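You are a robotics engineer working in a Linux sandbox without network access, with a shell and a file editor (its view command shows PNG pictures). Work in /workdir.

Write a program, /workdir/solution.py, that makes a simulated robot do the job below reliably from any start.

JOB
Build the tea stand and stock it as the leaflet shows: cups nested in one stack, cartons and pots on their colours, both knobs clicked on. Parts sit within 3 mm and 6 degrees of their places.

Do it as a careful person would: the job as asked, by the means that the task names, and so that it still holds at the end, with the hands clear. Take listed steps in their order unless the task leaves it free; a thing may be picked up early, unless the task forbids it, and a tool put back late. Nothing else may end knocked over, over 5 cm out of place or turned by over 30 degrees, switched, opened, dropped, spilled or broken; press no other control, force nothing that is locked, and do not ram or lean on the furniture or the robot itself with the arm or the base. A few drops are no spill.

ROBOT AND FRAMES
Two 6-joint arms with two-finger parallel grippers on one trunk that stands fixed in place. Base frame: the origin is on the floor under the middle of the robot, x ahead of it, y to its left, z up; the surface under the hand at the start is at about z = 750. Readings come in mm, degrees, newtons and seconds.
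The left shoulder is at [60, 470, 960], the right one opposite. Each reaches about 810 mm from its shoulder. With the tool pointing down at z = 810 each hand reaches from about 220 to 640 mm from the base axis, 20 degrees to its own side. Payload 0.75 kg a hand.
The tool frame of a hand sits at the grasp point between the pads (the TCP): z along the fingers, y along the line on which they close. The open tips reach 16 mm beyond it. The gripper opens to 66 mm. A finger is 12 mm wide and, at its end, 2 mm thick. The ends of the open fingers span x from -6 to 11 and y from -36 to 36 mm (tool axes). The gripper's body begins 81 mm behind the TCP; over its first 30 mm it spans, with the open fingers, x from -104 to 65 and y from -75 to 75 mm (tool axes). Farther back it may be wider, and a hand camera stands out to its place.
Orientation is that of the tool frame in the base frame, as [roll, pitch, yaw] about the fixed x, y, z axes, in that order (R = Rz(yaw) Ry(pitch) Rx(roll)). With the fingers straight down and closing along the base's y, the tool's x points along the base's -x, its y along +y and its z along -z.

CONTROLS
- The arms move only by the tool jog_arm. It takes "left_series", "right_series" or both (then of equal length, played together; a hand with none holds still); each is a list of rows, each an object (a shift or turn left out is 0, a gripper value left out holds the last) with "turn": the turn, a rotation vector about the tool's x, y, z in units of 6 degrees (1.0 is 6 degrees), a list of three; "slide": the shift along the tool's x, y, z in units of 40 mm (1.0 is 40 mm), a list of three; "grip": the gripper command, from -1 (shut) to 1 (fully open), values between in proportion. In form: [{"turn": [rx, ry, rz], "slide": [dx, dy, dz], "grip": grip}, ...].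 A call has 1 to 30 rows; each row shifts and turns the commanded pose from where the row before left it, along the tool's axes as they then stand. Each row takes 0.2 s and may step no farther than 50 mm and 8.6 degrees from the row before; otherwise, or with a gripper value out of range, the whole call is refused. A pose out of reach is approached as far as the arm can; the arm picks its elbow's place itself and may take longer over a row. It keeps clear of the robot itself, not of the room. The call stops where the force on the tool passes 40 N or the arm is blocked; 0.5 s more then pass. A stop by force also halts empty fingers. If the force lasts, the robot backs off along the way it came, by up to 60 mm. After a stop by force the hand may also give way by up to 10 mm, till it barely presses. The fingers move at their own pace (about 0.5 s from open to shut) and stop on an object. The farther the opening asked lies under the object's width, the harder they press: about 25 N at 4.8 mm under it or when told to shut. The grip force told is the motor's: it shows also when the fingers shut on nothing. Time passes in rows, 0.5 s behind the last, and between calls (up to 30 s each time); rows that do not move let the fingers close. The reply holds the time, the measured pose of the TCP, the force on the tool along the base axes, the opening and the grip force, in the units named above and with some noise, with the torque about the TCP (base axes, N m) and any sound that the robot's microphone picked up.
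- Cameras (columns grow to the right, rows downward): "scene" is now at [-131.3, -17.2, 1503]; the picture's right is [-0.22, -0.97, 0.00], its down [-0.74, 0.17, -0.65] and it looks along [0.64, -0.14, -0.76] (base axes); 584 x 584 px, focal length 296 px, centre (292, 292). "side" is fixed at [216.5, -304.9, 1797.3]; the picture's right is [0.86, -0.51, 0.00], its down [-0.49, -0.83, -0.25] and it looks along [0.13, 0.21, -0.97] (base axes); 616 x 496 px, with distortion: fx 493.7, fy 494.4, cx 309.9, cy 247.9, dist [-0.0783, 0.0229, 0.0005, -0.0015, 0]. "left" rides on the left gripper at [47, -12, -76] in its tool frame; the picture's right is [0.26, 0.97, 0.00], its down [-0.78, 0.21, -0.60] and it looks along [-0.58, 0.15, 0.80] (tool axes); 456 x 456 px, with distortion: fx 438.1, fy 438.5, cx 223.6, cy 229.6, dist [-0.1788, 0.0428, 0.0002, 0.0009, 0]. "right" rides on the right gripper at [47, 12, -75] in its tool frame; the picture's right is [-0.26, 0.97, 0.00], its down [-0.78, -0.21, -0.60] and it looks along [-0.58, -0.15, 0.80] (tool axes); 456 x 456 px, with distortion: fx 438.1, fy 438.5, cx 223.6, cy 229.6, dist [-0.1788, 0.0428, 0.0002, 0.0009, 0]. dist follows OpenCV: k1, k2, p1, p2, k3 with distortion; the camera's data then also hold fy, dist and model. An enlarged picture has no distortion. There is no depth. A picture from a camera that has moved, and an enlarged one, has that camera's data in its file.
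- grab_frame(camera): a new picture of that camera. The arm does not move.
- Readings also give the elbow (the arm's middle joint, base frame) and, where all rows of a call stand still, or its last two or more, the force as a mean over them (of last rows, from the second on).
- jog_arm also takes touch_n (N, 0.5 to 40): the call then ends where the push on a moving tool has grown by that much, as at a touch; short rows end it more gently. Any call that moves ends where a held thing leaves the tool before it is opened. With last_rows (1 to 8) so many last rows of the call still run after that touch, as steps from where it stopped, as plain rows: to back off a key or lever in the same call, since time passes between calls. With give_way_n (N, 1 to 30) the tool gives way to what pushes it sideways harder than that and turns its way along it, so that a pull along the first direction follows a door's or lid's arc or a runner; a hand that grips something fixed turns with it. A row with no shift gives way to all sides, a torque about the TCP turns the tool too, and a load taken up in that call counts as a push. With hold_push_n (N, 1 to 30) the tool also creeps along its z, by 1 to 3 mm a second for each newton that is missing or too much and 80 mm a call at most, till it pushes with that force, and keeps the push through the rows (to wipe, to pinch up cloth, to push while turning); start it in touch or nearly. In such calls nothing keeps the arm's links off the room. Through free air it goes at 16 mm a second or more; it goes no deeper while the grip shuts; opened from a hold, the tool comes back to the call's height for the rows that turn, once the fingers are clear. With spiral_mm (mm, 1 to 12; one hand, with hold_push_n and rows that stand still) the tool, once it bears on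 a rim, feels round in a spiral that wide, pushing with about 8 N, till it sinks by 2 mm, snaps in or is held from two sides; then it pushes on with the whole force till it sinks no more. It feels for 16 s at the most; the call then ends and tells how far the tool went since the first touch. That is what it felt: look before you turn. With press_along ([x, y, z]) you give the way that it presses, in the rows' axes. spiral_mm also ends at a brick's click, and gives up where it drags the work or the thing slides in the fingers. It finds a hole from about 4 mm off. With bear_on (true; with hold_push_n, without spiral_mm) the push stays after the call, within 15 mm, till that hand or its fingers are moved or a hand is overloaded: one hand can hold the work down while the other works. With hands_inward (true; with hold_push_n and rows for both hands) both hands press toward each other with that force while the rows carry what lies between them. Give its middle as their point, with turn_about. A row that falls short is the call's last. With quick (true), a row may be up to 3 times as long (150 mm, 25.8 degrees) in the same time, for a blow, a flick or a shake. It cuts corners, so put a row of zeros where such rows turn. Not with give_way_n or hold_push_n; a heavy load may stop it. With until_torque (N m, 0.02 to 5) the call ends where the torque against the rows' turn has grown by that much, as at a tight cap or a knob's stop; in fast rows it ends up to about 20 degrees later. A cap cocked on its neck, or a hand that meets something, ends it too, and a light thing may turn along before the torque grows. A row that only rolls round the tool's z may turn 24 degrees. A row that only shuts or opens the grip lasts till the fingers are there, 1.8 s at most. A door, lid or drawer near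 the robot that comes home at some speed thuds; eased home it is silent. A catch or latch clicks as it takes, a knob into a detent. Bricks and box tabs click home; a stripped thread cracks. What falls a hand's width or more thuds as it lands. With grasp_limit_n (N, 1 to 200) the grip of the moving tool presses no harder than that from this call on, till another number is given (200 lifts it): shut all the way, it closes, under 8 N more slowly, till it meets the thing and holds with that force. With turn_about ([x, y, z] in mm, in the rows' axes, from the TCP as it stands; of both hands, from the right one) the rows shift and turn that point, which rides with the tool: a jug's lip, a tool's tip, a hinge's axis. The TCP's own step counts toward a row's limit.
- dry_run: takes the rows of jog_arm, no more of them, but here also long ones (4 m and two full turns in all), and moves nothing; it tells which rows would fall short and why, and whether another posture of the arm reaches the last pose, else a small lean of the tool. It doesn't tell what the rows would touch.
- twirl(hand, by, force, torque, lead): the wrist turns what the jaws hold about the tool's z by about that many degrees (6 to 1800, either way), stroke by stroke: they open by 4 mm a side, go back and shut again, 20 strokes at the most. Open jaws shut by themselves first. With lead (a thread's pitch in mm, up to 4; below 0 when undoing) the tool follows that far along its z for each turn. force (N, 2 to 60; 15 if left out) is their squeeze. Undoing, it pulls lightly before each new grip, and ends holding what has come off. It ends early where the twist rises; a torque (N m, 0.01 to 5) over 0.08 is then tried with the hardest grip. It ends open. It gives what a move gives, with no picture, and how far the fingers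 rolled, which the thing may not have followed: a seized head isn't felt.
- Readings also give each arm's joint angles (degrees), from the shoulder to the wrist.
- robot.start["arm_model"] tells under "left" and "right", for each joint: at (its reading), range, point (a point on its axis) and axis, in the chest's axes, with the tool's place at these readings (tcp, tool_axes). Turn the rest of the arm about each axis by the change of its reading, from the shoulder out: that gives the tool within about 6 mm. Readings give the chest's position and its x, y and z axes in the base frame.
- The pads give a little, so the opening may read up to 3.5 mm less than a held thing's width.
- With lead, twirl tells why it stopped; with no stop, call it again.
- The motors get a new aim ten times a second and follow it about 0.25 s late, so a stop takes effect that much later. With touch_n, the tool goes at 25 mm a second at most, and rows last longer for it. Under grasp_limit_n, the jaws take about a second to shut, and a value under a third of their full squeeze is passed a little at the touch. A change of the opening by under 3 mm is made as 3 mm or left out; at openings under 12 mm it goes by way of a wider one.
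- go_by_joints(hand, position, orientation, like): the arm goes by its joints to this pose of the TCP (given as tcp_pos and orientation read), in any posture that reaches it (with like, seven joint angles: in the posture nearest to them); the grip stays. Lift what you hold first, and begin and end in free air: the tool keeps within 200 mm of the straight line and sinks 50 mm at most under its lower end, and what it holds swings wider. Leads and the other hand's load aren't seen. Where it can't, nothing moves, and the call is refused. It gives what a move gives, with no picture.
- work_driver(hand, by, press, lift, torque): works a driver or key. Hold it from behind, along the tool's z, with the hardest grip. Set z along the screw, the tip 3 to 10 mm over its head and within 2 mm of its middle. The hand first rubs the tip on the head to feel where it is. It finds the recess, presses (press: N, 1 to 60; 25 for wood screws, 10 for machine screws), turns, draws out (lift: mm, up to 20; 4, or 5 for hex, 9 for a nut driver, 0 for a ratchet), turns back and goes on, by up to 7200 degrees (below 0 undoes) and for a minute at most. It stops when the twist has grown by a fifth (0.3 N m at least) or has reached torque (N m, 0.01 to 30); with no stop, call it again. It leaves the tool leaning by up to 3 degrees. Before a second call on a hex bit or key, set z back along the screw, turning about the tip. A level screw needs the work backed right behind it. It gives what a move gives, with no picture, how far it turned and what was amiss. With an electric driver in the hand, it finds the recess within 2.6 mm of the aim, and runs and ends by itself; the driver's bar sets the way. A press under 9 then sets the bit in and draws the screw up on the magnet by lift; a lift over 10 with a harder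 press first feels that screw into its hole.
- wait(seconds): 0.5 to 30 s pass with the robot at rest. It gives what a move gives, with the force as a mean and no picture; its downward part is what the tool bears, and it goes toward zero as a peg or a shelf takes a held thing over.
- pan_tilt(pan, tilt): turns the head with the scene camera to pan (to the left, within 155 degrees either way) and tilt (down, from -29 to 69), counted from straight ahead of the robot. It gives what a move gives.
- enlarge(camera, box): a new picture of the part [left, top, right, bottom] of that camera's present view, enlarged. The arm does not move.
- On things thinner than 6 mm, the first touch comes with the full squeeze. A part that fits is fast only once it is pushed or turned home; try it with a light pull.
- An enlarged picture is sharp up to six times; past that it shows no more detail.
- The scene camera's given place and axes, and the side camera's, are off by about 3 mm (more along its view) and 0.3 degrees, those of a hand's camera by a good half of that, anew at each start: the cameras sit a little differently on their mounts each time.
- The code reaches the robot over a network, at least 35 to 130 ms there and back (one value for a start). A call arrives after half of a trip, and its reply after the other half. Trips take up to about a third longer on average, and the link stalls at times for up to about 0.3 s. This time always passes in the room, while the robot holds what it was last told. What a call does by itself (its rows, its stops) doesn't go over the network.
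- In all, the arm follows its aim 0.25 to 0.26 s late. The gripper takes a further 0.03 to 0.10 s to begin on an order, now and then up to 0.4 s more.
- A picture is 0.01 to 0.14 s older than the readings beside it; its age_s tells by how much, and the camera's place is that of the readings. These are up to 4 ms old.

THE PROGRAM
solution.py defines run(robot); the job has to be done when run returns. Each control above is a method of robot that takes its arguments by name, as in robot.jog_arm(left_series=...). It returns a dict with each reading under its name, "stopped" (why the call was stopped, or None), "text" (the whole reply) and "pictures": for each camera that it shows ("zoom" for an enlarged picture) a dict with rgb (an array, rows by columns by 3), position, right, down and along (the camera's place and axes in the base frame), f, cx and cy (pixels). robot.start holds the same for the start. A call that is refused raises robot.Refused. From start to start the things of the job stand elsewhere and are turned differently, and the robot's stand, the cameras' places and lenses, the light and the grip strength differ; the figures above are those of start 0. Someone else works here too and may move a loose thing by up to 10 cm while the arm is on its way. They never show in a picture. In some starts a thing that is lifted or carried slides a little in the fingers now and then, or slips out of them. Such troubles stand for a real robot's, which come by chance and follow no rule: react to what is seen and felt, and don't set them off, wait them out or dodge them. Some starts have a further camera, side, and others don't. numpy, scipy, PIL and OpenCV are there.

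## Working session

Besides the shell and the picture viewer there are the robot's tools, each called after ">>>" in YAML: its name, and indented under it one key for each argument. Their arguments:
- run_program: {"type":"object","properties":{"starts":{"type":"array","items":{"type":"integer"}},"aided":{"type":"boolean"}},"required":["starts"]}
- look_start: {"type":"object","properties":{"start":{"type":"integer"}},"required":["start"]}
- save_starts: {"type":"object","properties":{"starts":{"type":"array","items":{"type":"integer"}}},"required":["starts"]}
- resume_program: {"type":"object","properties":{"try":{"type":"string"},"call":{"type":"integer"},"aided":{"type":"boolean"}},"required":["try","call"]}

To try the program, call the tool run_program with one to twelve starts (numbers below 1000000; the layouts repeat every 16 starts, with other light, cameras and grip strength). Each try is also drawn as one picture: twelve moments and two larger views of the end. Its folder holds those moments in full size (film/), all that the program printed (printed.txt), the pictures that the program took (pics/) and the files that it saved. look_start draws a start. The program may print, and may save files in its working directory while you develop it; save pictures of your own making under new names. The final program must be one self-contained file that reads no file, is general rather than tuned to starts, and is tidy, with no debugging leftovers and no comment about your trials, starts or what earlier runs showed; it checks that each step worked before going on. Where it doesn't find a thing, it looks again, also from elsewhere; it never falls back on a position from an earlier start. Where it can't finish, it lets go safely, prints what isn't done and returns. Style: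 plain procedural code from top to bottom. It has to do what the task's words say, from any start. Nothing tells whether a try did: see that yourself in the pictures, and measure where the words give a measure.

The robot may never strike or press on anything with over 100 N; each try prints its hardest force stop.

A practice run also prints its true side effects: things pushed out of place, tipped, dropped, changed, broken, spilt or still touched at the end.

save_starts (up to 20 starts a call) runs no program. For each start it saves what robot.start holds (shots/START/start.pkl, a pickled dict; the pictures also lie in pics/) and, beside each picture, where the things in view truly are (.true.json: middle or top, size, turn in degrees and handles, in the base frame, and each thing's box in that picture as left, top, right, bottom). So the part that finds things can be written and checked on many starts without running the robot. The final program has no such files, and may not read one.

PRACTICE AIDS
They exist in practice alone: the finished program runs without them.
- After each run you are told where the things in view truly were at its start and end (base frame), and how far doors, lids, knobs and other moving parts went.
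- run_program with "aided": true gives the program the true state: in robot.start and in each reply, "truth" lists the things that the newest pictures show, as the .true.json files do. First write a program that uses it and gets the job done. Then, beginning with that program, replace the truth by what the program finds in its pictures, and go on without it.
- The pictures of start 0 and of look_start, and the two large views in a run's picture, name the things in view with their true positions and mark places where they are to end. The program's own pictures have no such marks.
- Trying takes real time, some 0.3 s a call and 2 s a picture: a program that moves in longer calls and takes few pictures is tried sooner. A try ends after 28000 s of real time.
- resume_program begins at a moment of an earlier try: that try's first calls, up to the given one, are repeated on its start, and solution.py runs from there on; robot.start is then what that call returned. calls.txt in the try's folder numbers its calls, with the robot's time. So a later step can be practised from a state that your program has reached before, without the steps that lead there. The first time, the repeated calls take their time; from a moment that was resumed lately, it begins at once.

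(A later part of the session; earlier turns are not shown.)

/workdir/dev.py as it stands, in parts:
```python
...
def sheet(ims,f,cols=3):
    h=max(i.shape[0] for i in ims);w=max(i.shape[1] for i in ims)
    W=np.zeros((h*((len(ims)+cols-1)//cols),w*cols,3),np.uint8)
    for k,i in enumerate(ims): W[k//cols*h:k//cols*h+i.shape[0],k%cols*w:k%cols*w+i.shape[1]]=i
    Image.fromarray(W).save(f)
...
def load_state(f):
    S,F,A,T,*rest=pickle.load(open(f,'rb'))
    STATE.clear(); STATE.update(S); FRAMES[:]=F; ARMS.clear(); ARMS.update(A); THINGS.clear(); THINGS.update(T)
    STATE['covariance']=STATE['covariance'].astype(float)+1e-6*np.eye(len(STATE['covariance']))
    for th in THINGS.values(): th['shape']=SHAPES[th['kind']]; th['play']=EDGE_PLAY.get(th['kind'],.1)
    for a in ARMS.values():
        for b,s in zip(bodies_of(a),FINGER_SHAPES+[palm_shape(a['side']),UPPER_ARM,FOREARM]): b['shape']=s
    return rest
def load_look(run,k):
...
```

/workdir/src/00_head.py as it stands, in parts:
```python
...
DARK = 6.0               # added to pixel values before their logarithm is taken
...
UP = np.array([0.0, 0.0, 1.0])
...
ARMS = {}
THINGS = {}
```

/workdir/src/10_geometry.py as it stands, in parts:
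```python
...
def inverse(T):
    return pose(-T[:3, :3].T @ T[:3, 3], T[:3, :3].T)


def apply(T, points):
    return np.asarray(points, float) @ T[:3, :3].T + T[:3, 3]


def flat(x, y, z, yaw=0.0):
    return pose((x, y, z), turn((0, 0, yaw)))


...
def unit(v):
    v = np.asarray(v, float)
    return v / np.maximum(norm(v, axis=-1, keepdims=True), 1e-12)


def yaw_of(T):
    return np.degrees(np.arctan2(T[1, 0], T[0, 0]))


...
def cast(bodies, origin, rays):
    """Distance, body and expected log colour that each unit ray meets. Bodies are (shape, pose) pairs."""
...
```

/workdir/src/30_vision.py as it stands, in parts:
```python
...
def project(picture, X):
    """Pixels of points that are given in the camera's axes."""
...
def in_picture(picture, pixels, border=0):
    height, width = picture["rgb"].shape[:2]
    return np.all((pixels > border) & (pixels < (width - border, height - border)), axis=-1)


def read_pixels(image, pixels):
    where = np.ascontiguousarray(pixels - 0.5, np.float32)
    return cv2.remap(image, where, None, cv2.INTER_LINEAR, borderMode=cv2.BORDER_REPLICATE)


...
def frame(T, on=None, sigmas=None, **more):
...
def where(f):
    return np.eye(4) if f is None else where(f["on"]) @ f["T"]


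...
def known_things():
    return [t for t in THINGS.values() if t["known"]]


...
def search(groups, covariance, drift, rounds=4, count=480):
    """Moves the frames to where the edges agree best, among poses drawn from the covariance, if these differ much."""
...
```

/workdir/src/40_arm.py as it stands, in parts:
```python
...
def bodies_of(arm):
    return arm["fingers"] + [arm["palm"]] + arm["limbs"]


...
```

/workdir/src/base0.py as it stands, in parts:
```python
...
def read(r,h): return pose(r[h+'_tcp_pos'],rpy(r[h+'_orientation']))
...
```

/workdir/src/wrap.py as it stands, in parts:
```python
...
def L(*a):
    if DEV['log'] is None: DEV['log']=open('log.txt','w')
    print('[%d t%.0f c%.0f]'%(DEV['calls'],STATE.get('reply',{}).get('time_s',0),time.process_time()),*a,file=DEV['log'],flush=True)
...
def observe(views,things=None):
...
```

```bash
cd /workdir; cat > tmp/t_cup.py <<'EOF'
exec(open('/workdir/dev.py').read())
import json
def load(k):
    load_state('runs/047_start%d/cp_0a.pkl'%k); V=pickle.load(open('runs/047_start%d/views.pkl'%k,'rb'))
    B=[b for a in ARMS.values() for b in bodies_of(a)]
    for v in V: v['frame']=frame(v['C']); v['robot']=[frame(T,shape=B[i]['shape']) for i,T in v['robot']]
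    tr=[x for x in json.load(open(glob.glob('shots/%d/pics/*scene.true.json'%k)[0]))['things'] if 'cup' in x['name']]
    out=[]
    for t in THINGS.values():
        if t['kind']=='cup':
            x=min(tr,key=lambda x:norm(np.array(x['centre'][:2])-where(t)[:2,3])); out.append((t,x['yaw']))
    return V,out
if __name__=='__main__':
  ims=[]
  for k in (0,2,7,8,12,15):
    V,cups=load(k); row=[]
    for cup,yaw in cups:
        T=where(cup); T=T@flat(0,0,0,yaw-yaw_of(T))
        a,h=np.radians(np.arange(0,360,1.)),np.arange(59,0,-.5)
        out=np.c_[np.cos(a),np.sin(a),0*a]; P=apply(T,(out*(22.5+.118*h)[:,None,None]+h[:,None,None]*UP).reshape(-1,3))
        tot=np.zeros((len(P),3)); W=np.zeros(len(P))
        for v in V:
            C=where(v['frame']); X=apply(inverse(C),P); rays=unit(P-C[:3,3]); X[:,2]=np.maximum(X[:,2],1)
            d=cast([(b['shape'],where(b)) for b in known_things()+v['robot']],C[:3,3],rays)[0]; px=project(v,X)
            f=-(rays*np.tile(out@T[:3,:3].T,(len(h),1))).sum(1); seen=in_picture(v,px)&(d>norm(X,axis=1)-2)&(f>.1)
            if seen.sum()>300:
                c=read_pixels(v['rgb'].astype(np.float32),px.reshape(len(h),-1,2)).reshape(-1,3); c=c/np.median(c[seen],axis=0)*(70,50,30)
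                w=seen*(f*v['f']/X[:,2])**2; tot+=c*w[:,None]; W+=w
        row.append(np.clip(tot/(W[:,None]+1e-9)+(W[:,None]==0)*(0,0,120),0,255).astype(np.uint8).reshape(len(h),-1,3))
    ims+=row
  sheet(ims,'tmp/a.jpg',5)
EOF
python tmp/t_cup.py
```

```text
(no output)
```

View /workdir/tmp/a.jpg

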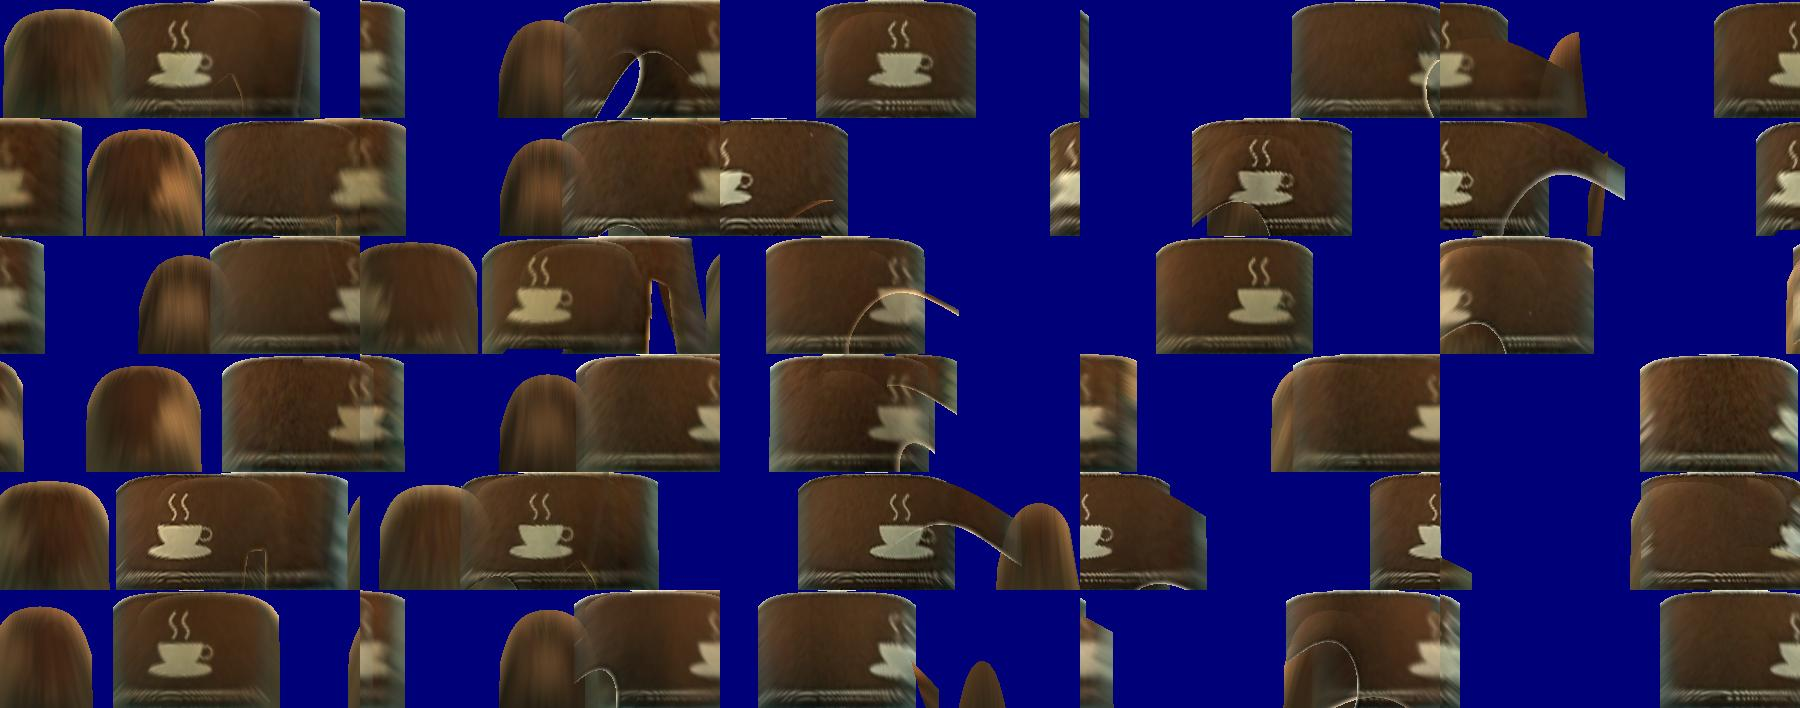

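```bash
cd /workdir; cat > tmp/t1.py <<'EOF'
exec(open('/workdir/dev.py').read())
import re,json
def print_turn(cup, views, PRINT=((18, 31), (20, 29), (26, 18), (29, 20), (32, 21)),lo=0.3,thr=0.55):
    """The turn about its axis at which the picture on a cup's wall is seen; the same picture is on the opposite side."""
    angles, (heights, widths) = np.arange(360.0), np.transpose(PRINT)
    outward = np.c_[np.cos(np.radians(angles)), np.sin(np.radians(angles)), 0 * angles]
    wall = (outward * (22.5 + 0.118 * heights)[:, None, None] + heights[:, None, None] * UP).reshape(-1, 3)
    points, votes = apply(where(cup), wall), np.zeros(len(wall))
    for view in views:
        C = where(view["frame"])
        X, rays = apply(inverse(C), points), unit(points - C[:3, 3])
        depth = cast([(b["shape"], where(b)) for b in known_things() + view["robot"]], C[:3, 3], rays)[0]
        facing = -(rays @ where(cup)[:3, :3] * unit(wall * (1, 1, 0))).sum(1)
        pixels = project(view, X)
        seen = in_picture(view, pixels) & (depth > norm(X, axis=1) - 2) & (facing > lo)
        if seen.sum() > 100:
            light = np.log(read_pixels(view["rgb"][..., 1].astype(np.float32), pixels[None])[0] + DARK)
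            votes += seen * facing ** 2 * np.tanh(4 * (light - np.percentile(light[seen], 25) - thr))
    offsets = abs((angles[:180, None] - angles + 90) % 180 - 90)
    scores = np.einsum("ra,rta->t", votes.reshape(len(heights), -1), np.tanh((widths[:, None, None] - offsets) / 3))
    return float(scores.argmax()),scores
res=[]
for k in (2,6,7,14,8,1,9,12):
    run='046_start%d'%k; L=open('runs/%s/log.txt'%run).read()
    tr=[x for x in json.load(open(glob.glob('shots/%d/pics/*scene.true.json'%k)[0]))['things'] if 'cup' in x['name']]
    ls=[]; row=[]
    for l in L.split('\n'):
        m=re.search(r'\] look (\d+)',l)
        if m: ls.append(int(m.group(1)))
        m=re.search(r'PICK (cup \d) True',l)
        if m:
            name=m.group(1); r=[]
            for j in (ls[-2],ls[-1]):
                V=load_look(run,j); observe(V); cup=THINGS[name]
                if j==ls[-2]: x=min(tr,key=lambda x:norm(np.array(x['centre'][:2])-where(cup)[:2,3]))
                r.append([round((print_turn(cup,vs)[0]+yaw_of(where(cup))-x['yaw']+90)%180-90) for vs in (V[:2],V[:1],V[1:2])])
            row.append(r); res.append(r)
    print(k,row)
res=np.array(res); print(np.median(res,0),np.percentile(abs(res),[50,80,95],axis=0))
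EOF
python tmp/t1.py
```

```text
2 [[[1, 4, 1], [0, 4, 0]], [[2, 4, 1], [1, 3, 1]], [[1, 1, 1], [0, 0, 0]], [[1, 1, 1], [3, 3, 2]], [[1, 1, 55], [4, 3, 4]]]
6 [[[0, 0, 0], [1, 0, 1]], [[0, 0, 75], [-1, -2, -1]], [[0, 0, 0], [-1, -1, -1]], [[1, -14, 1], [2, -18, 2]], [[0, 0, 0], [2, 1, 2]]]
7 [[[-1, 0, -1], [1, 1, 1]], [[0, -1, 2], [1, 1, 1]], [[-1, -1, -1], [1, 1, 1]], [[-4, -4, 33], [-3, -4, -3]], [[-33, 0, -87], [-1, 0, -2]]]
14 [[[0, 0, 1], [-1, -1, -1]], [[2, 30, 2], [-1, 30, -1]], [[-7, -8, -7], [-8, -8, -8]], [[0, 0, 0], [2, 2, 2]], [[0, 2, 0], [0, 0, 0]]]
8 [[[-1, -2, 0], [-3, -3, -3]], [[-2, -2, -2], [-4, -4, -4]], [[22, 22, -24], [-9, -9, -9]], [[43, 0, -61], [2, 3, 2]], [[0, -1, 0], [-1, -1, -1]]]
1 [[[1, 1, 1], [3, 3, 3]], [[2, 3, 2], [-2, -1, -2]], [[0, 1, 0], [1, 1, 1]], [[1, 1, -56], [1, 1, 1]], [[0, 1, 0], [-1, 0, -1]]]
9 [[[0, 0, 0], [3, 3, 3]], [[0, 0, 0], [-1, -2, -1]], [[0, 0, 0], [0, 1, 0]], [[2, 1, 2], [2, 17, 1]], [[0, 0, 1], [1, 1, 1]]]
12 [[[-4, 70, -4], [-6, 67, -6]], [[0, 0, 27], [-3, -4, 15]], [[-2, 31, -2], [-2, 31, -2]], [[-6, -5, -7], [-2, -1, -4]]]
[[0. 0. 0.]
 [0. 1. 0.]] [[[ 1.   1.   1. ]
  [ 1.   2.   1. ]]

 [[ 2.   4.  13.8]
  [ 3.   4.   3. ]]

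 [[23.1 30.1 62.4]
  [ 6.2 30.1  8.1]]]
```

```bash
cd /workdir; ls; ls src; wc src/*.py; cat src/70_handle.py
```

```text
build.sh
dev.py
mont.py
pics
runs
shots
solution.py
src
src_old1
src_old2
src_old3
src_old4
src_old5
src_old6
src_old7
start0
tmp
00_head.py
10_geometry.py
20_parts.py
30_vision.py
40_arm.py
45_path.py
50_look.py
60_plan.py
70_handle.py
80_job.py
base0.py
e1.py
e10.py
e11.py
e12.py
e13.py
e14.py
e15.py
e16.py
e17.py
e18.py
e19.py
e2.py
e20.py
e21.py
e22.py
e23.py
e3.py
e4.py
e5.py
e6.py
e7.py
e8.py
e9.py
wrap.py
    39    425   2527 src/00_head.py
   217   1221   9495 src/10_geometry.py
   118   1078   7086 src/20_parts.py
   321   2136  16360 src/30_vision.py
   150    899   7345 src/40_arm.py
   131    868   6746 src/45_path.py
   323   1993  15831 src/50_look.py
   156   1265   8914 src/60_plan.py
   329   1932  14948 src/70_handle.py
   261   1296  10871 src/80_job.py
    58    177   2606 src/base0.py
    40     86   2599 src/e1.py
    17     48   1006 src/e10.py
    20     64   1308 src/e11.py
    39     96   2361 src/e12.py
    19     50    968 src/e13.py
    33     86   1947 src/e14.py
    14     50    874 src/e15.py
    23     92   1360 src/e16.py
    15     40    603 src/e17.py
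    23     66    818 src/e18.py
    13     42    515 src/e19.py
    47    146   2862 src/e2.py
    59    168   2864 src/e20.py
    63    189   3162 src/e21.py
    15     44    713 src/e22.py
     8     32    453 src/e23.py
    29     64   1645 src/e3.py
    15     41    758 src/e4.py
    37     86   2099 src/e5.py
    21     56   1221 src/e6.py
    31     85   2138 src/e7.py
    23     70    833 src/e8.py
    24     68   1279 src/e9.py
   119    480   7464 src/wrap.py
  2850  15539 144579 total
# ---------------------------------------------------------------- fine moves
# The joints' friction is steady only while they keep turning one way. So the tool comes down to its goal without
# ever rising, and the light wrist makes up for what it strays to the side.

def views_of(arm, points):
    """Enlarged views of the points by the scene camera and the resting hand, and the view of this hand."""
    cameras = ["scene"] + ([other(arm)["name"]] if other(arm)["resting"] else [])
    views = [take(camera, points) for camera in cameras] + [take(arm["name"])]
    if base_in_doubt(views):
        find_base()
    return views


def look(arm, points):
    return observe(views_of(arm, points))


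def vertical(arm, height):
    """The turns of the joints that raise or lower the tool, with what their friction first takes up."""
    tool = where(arm["tool"])
    sunk = np.clip((slack(arm) - SLACK_UP) / (SLACK_DOWN - SLACK_UP), 0, 1)
    way = np.clip(joints_toward(arm, shifted(tool, np.sign(height) * UP)) / 0.04, -1, 1)
    backlash = sunk if height > 0 else max(0.8 - sunk, 0)
    return joints_toward(arm, shifted(tool, height * UP)) + backlash * FRICTION * way


def leverage(arm, point):
    """How far a point of the tool moves, in world axes, for a degree of each joint."""
    gear = arm["flange"]["gear"]
    return where(arm["tool"])[:3, :3] @ (gear[:3] + np.radians(np.cross(gear[3:].T, point)).T)


def sideways(arm, point, shift, yaw):
    """The turns of the joints, those of the wrist above all, that shift a point of the tool and turn it about the vertical."""
    tool, gear = where(arm["tool"]), arm["flange"]["gear"]
    fine = shift * min(1, 2.5 / max(norm(shift), 1e-6))
    J = np.vstack([leverage(arm, point), tool[2, :3] @ gear[3:]])
    return AGILITY * (J.T @ np.linalg.solve(J * AGILITY @ J.T, np.r_[fine, yaw])) + joints_toward(arm, shifted(tool, shift - fine))


def align(arm, goal, tolerance):
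    """Turns the tool as in the goal and brings it over the goal, at its present height."""
    for _ in range(4):
        tool = where(arm["tool"])
        over = shifted(goal, (tool[2, 3] - goal[2, 3]) * UP)
        miss = difference(tool, over)
        if norm(miss[3:]) < tolerance and norm(miss[:3]) < 2.5:
            break
        turn_joints(arm, joints_toward(arm, over))


def descend(arm, point, goal, least=3.0, most=30.0, press=5.0, leeway=0.0, exact=np.inf):
    """Lowers the tool in ever smaller steps till a point of it is as in the goal pose, and as exactly as asked.

    Returns False where it comes to bear on something."""
    last, waits = None, 0
    for _ in range(45):
        tool = where(arm["tool"])
        error = apply(goal, point) - apply(tool, point)
        aside = error * (1, 1, 0) * max(0, 1 - leeway / max(norm(error[:2]), 1e-6))
        down = error[2] < -0.6
        if not down and norm(aside) < exact + 0.06 * waits:
            return True
        waits += not down
        yaw = turn_vector(goal[:3, :3] @ tool[:3, :3].T)[2]
        drop = max(error[2], min(-least, 0.45 * error[2]), -most) if down else 0
        shift = (0.55 if drop < -5 else 0.75) * aside + (0 if last is None else 0.2 * (aside - last))
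        by = sideways(arm, point, shift, 0.5 * np.sign(yaw) * max(abs(yaw) - 0.08 - leeway / 2, 0))
        last = aside
        if turn_joints(arm, by + (vertical(arm, min(drop, -1.3)) if down else 0)) or push(arm) > press:
            return False
    return False


def rub(arm, point, goal):
    """Slides a point of the tool that bears lightly on a rim to and fro across its goal. Returns whether it sinks in."""
    top, aim = apply(where(arm["tool"]), point)[2], arm["aim"]
    for _ in range(6):
        tool = where(arm["tool"])
        toward = unit((apply(goal, point) - apply(tool, point)) * (1, 1, 0))
        yaw = turn_vector(goal[:3, :3] @ tool[:3, :3].T)[2]
        ease = joints_toward(arm, shifted(tool, 0.5 * (push(arm) - 2.5) * UP))
        if turn_joints(arm, sideways(arm, point, 1.1 * toward, 0.5 * yaw) + ease):
            break
        if apply(where(arm["tool"]), point)[2] < top - 2:
            return True
    jog(arm, [aim])
    return False


def rise(arm, height):
    """Lifts the tool straight up by about that much, or as far as the arm reaches."""
    top = where(arm["tool"])[2, 3] + height
    for _ in range(4):
        lack = top - where(arm["tool"])[2, 3]
        if lack < 3:
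            break
        by = joints_toward(arm, tool_at(arm, raised(arm, arm["q"], lack + max(push(arm), 0)))) + vertical(arm, 0.01)
        turn_joints(arm, by, 10)


def relax(arm):
    """Takes the push out of the arm, so that the hand does not sink."""
    if push(arm) > 1.3:
        turn_joints(arm, joints_toward(arm, shifted(where(arm["tool"]), (0.85 * push(arm) + 1.5) * UP)))


# ---------------------------------------------------------------- taking hold and letting go

def holds(arm):
    return arm["held"] is not None and arm["opening"] > max(0.3 * arm["grasp"]["width"], arm["grasp"]["width"] - 8)


def attach(arm, thing, grasp):
    """Lets a thing ride with the hand that has shut on it, squared up between the pads."""
    T = inverse(where(arm["tool"])) @ where(thing)
    pad = apply(inverse(T), PAD)
    if not thing["shape"]["round"]:
        R = turn(np.degrees(np.cross(T[:3, :3] @ grasp["T"][:3, 1], (0, 1, 0)))) @ T[:3, :3]
        T = pose(PAD - R @ pad, R)
    T[1, 3] -= apply(T, apply(grasp["T"], PAD))[1]
    rolled = abs(grasp["roll"] * T[:3, 0])
    put(arm["grip"], where(arm["tool"]), arm["tool"], np.r_[0.8, 0.25 + 0.04 * norm(rolled), 0.8, (0.5, 1.0, 0.5) + 0.3 * rolled])
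    put(thing, where(arm["tool"]) @ T, arm["grip"], np.full(6, 0.05))
    arm.update(held=thing, grasp=grasp)


def let_go(arm, carrier):
    """Opens the hand and takes it up."""
    thing, grasp = arm["held"], arm["grasp"]
    relax(arm)
    put(thing, where(thing), carrier, (0.8, 0.8, 0.8, 1, 1, 0.5))
    arm["held"] = None
    set_opening(arm, grasp["release"])
    rise(arm, grasp["depth"] + 15)


def loosen_touched(thing):
    """Allows for a thing having pushed the base, and the parts on it that it touches."""
    base, points = THINGS["base"], apply(where(thing), skin(thing["shape"]))
    loosen(base, (1.5, 1.5, 0, 0, 0, 0.5))
    for near in known_things():
        if near["on"] is base and distance_to(near["shape"], where(near), points).min() < 4:
            loosen(near, (0.5, 0.5, 0.3, 0.7, 0.2 if near["kind"] in ("wall", "rail") else 0.7, 0.1))


def look_held(arm, place=None, touched=False):
    """Looks at what the hand holds, which may have slid and turned, and at its place. Returns whether it is seen in the hand."""
    thing, grip = arm["held"], arm["grip"]
    if not holds(arm):
        return False
    loosen(grip, (0.3, 0.1, 0.3, 0.2, 0.4, 0.2))
    if touched:
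        loosen(grip, (0.7, 0.3, 0.7, 0.5, 1.5, 0.3))
        loosen_touched(thing)
    views = views_of(arm, np.vstack([surroundings(thing, where(f)) for f in (place or thing, thing)]))
    down = unit(-where(arm["tool"])[2, :3] * (1, 0, 1))
    rolled = arm["grasp"]["roll"] * (inverse(where(arm["tool"])) @ where(thing))[:3, 0]
    slips = [(slide, (0, pivot, 0)) for slide in (0, 5, 10, 15, -5) for pivot in (0, -7, 7)]
    slips += [(slide, share * rolled) for slide in (0, 4) for share in (0.5, 1) if rolled.any()]
    guesses = [pose(PAD + slide * down, turn(spin)) @ pose(-PAD) @ grip["T"] for slide, spin in slips]
    share = observe_anew(views, thing, grip, guesses, (3, 0.4, 3, 1.5, 4, 0.7))
    if place:
        follow(place)
    return holds(arm) and share >= SEEN


def pick(arm, thing, plan):
    """Takes a thing from where it stands. Returns whether it is seen in the hand."""
    grasp = plan["grasp"]
    put(thing, plan["start"], thing["on"], (1.2, 1.2, 0.3, 0.3, 0.3, 0.1 if thing["shape"]["round"] else 1.2))
    arm["resting"] = False
    set_opening(arm, grasp["opening"])
    if not travel(arm, shifted(where(thing) @ grasp["T"], (grasp["depth"] + HOVER) * UP)):
        return False
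    for height in (grasp["depth"] + 4, 0):
        groups = look(arm, surroundings(thing, where(thing)))
        thing["known"] = agreement(groups, thing)[0] > 0.4
        if forget_moved(groups) or not thing["known"]:
            rise(arm, 50)
            return False
        if height:
            align(arm, where(thing) @ grasp["T"], 1.0)
        if not descend(arm, PAD, shifted(where(thing) @ grasp["T"], height * UP), least=3 if height else 2, exact=1.0):
            rise(arm, grasp["depth"] + HOVER)
            return False
    set_opening(arm, 0)
    attach(arm, thing, grasp)
    if arm["opening"] > grasp["widest"]:
        let_go(arm, plan["carrier"])
        return False
    rise(arm, 40)
    if thing["kind"] == "cup":
        loosen(arm["grip"], (1, 0.5, 1, 2, 1, 2))
    return look_held(arm)


# ---------------------------------------------------------------- putting things in their places
# A place is a frame with "gates": the heights above it at which the thing has to be exactly over it.

def hand_pose(arm, T):
    """The pose of the tool that brings what it holds to T."""
    return T @ inverse(where(arm["held"])) @ where(arm["tool"])


def foot_of(arm):
    """The foot of what the hand holds, in the tool's axes."""
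    return (inverse(where(arm["tool"])) @ where(arm["held"]))[:3, 3]


def lower_held(arm, place, offset, **options):
    """Lowers the foot of what the hand holds to a point in the axes of its place."""
    return descend(arm, foot_of(arm), hand_pose(arm, where(place) @ pose(offset)), **options)


def height_in(thing, place):
    return where(thing)[2, 3] - where(place)[2, 3]


def follow(place):
    """Moves a place over the tops of the parts that carry it."""
    things = [below["thing"] for below in place["below"]]
    tops = [apply(inverse(where(place["on"])) @ where(thing), thing["shape"]["height"] * UP) for thing in things]
    if tops:
        x, y, z = np.mean(tops, axis=0)
        place["T"] = pose((x, y, z - CUP_SINK if place["kind"] == "cup" else place["T"][2, 3]), place["T"][:3, :3])
    if len(tops) == 2:
        x, y, _ = (tops[1] - tops[0]) @ place["T"][:3, :3]
        place["T"] = place["T"] @ flat(0, 0, 0, np.degrees(np.arctan(y / x)))


def lodged(thing, place):
    """Whether all of a thing's foot is so far down in its place that it stays there when it is let go."""
    corners = thing["shape"]["corners"]
    foot = apply(inverse(where(place)) @ where(thing), corners[corners[:, 2] < 0.1])
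    return -5 < foot[:, 2].max() < place["lodge"] and norm(foot[:, :2].mean(0)) < place["lodge"]


def enter(arm, place, aside):
    """Lowers what the hand holds through the gates of its place till it is down or bears on something."""
    thing = arm["held"]
    for number, gate in enumerate(place["gates"]):
        leeway = 0.4 * number
        if height_in(thing, place) > gate + 15:
            if not lower_held(arm, place, (*aside, gate + 9), leeway=leeway) or not look_held(arm, place):
                return
        if height_in(thing, place) > gate - 4:
            lower_held(arm, place, (*aside, gate + 2.5), least=1.5, press=3, leeway=leeway, exact=0.6)
            if not (lower_held(arm, place, (*aside, gate - 4.5), least=1.5, most=2.5, press=2.5, leeway=leeway)
                    or height_in(thing, place) < gate + 2 and rub(arm, foot_of(arm), hand_pose(arm, where(place) @ pose((*aside, 0))))):
                return
    if place["kind"] == "cup" and place["below"]:
        lower_held(arm, place, (0, 0, CUP_DROP), least=2, most=12, press=2.5, exact=0.8)
    else:
        lower_held(arm, place, (0, 0, -1), least=2.5, most=6 if place["gates"] else 20, press=3.5, leeway=1.2)


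def seat(arm, place):
    """Takes what the hand holds to its place. Returns whether it is seen to be down in it."""
    thing, first_gate = arm["held"], max(place["gates"], default=0)
    clear = max(entry_height(thing, where(place), relief()) - 10, first_gate)
    if not travel(arm, hand_pose(arm, shifted(where(place), (clear + HOVER) * UP))) or not look_held(arm, place):
        return False
    for aside in PECKS:
        if height_in(thing, place) > clear + 12:
            align(arm, hand_pose(arm, where(place)), 0.5)
            if clear > first_gate + 10:
                lower_held(arm, place, (0, 0, clear + 3), exact=1.0)
        enter(arm, place, aside)
        relax(arm)
        if not look_held(arm, place, True):
            return False
        if lodged(thing, place):
            return True
        height, turned = height_in(thing, place), norm(difference(where(place), where(thing))[3:5])
        if place["kind"] in PLATES and height < first_gate - 6:
            continue        # drawn up out of their slots, it would take the walls along
        if place["kind"] == "wall" and height < first_gate - 1.5 and rub(arm, foot_of(arm), hand_pose(arm, where(place))):
            continue
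        gate = min([gate for gate in place["gates"] if gate > height - 5], default=height)
        loosen_touched(thing)
        rise(arm, (gate + 9 if turned < 2 else clear + HOVER) - height)
        if not look_held(arm, place):
            return False
        if turned > 2 and np.isinf(strain(arm, joints_for(arm, hand_pose(arm, shifted(where(place), clear * UP))))):
            return False
    return False


def new_snap():
    return STATE["snaps"] > sum(thing["snapped"] for thing in THINGS.values())


def bear_down(arm, point, force):
    """Pushes a point of the tool straight down ever harder, till something snaps or the force is reached, and eases off."""
    more, aim = -1.5 * np.degrees(np.degrees(leverage(arm, point)[2] / 1000) / STIFFNESS), arm["aim"]
    for _ in range(7):
        if new_snap() or arm["force"] > force or turn_joints(arm, more):
            break
    jog(arm, [aim])


def tamp(arm, thing):
    """Pushes a knob that has just been let go down with the fingertips till it snaps on."""
    set_opening(arm, 0)
    look(arm, surroundings(thing, where(thing)))
    tool, points = where(arm["tool"]), finger_points(arm["opening"])
    heights = apply(tool, points)[:, 2]
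    tip = np.mean(points[heights < heights.min() + 1.5], axis=0) * (1, 0, 1)
    on_top = shifted(tool, apply(where(thing), thing["shape"]["height"] * UP) - apply(tool, tip))
    if descend(arm, tip, shifted(on_top, 6 * UP), exact=1.0):
        descend(arm, tip, shifted(on_top, -15 * UP), least=2, most=2.5, press=3, leeway=0.5)
        bear_down(arm, tip, 28)
    loosen_touched(thing)
    rise(arm, 25)


def press_in(arm, thing):
    """Pinches a cup that has just been let go again, and pushes it down into the stack."""
    grasp = arm["grasp"]
    if descend(arm, PAD, where(thing) @ grasp["T"], least=2, press=3, exact=1.0):
        set_opening(arm, 0)
        bear_down(arm, PAD, 18)
        relax(arm)
        set_opening(arm, grasp["release"])
    loosen_touched(thing)
    rise(arm, grasp["depth"] + 15)
```

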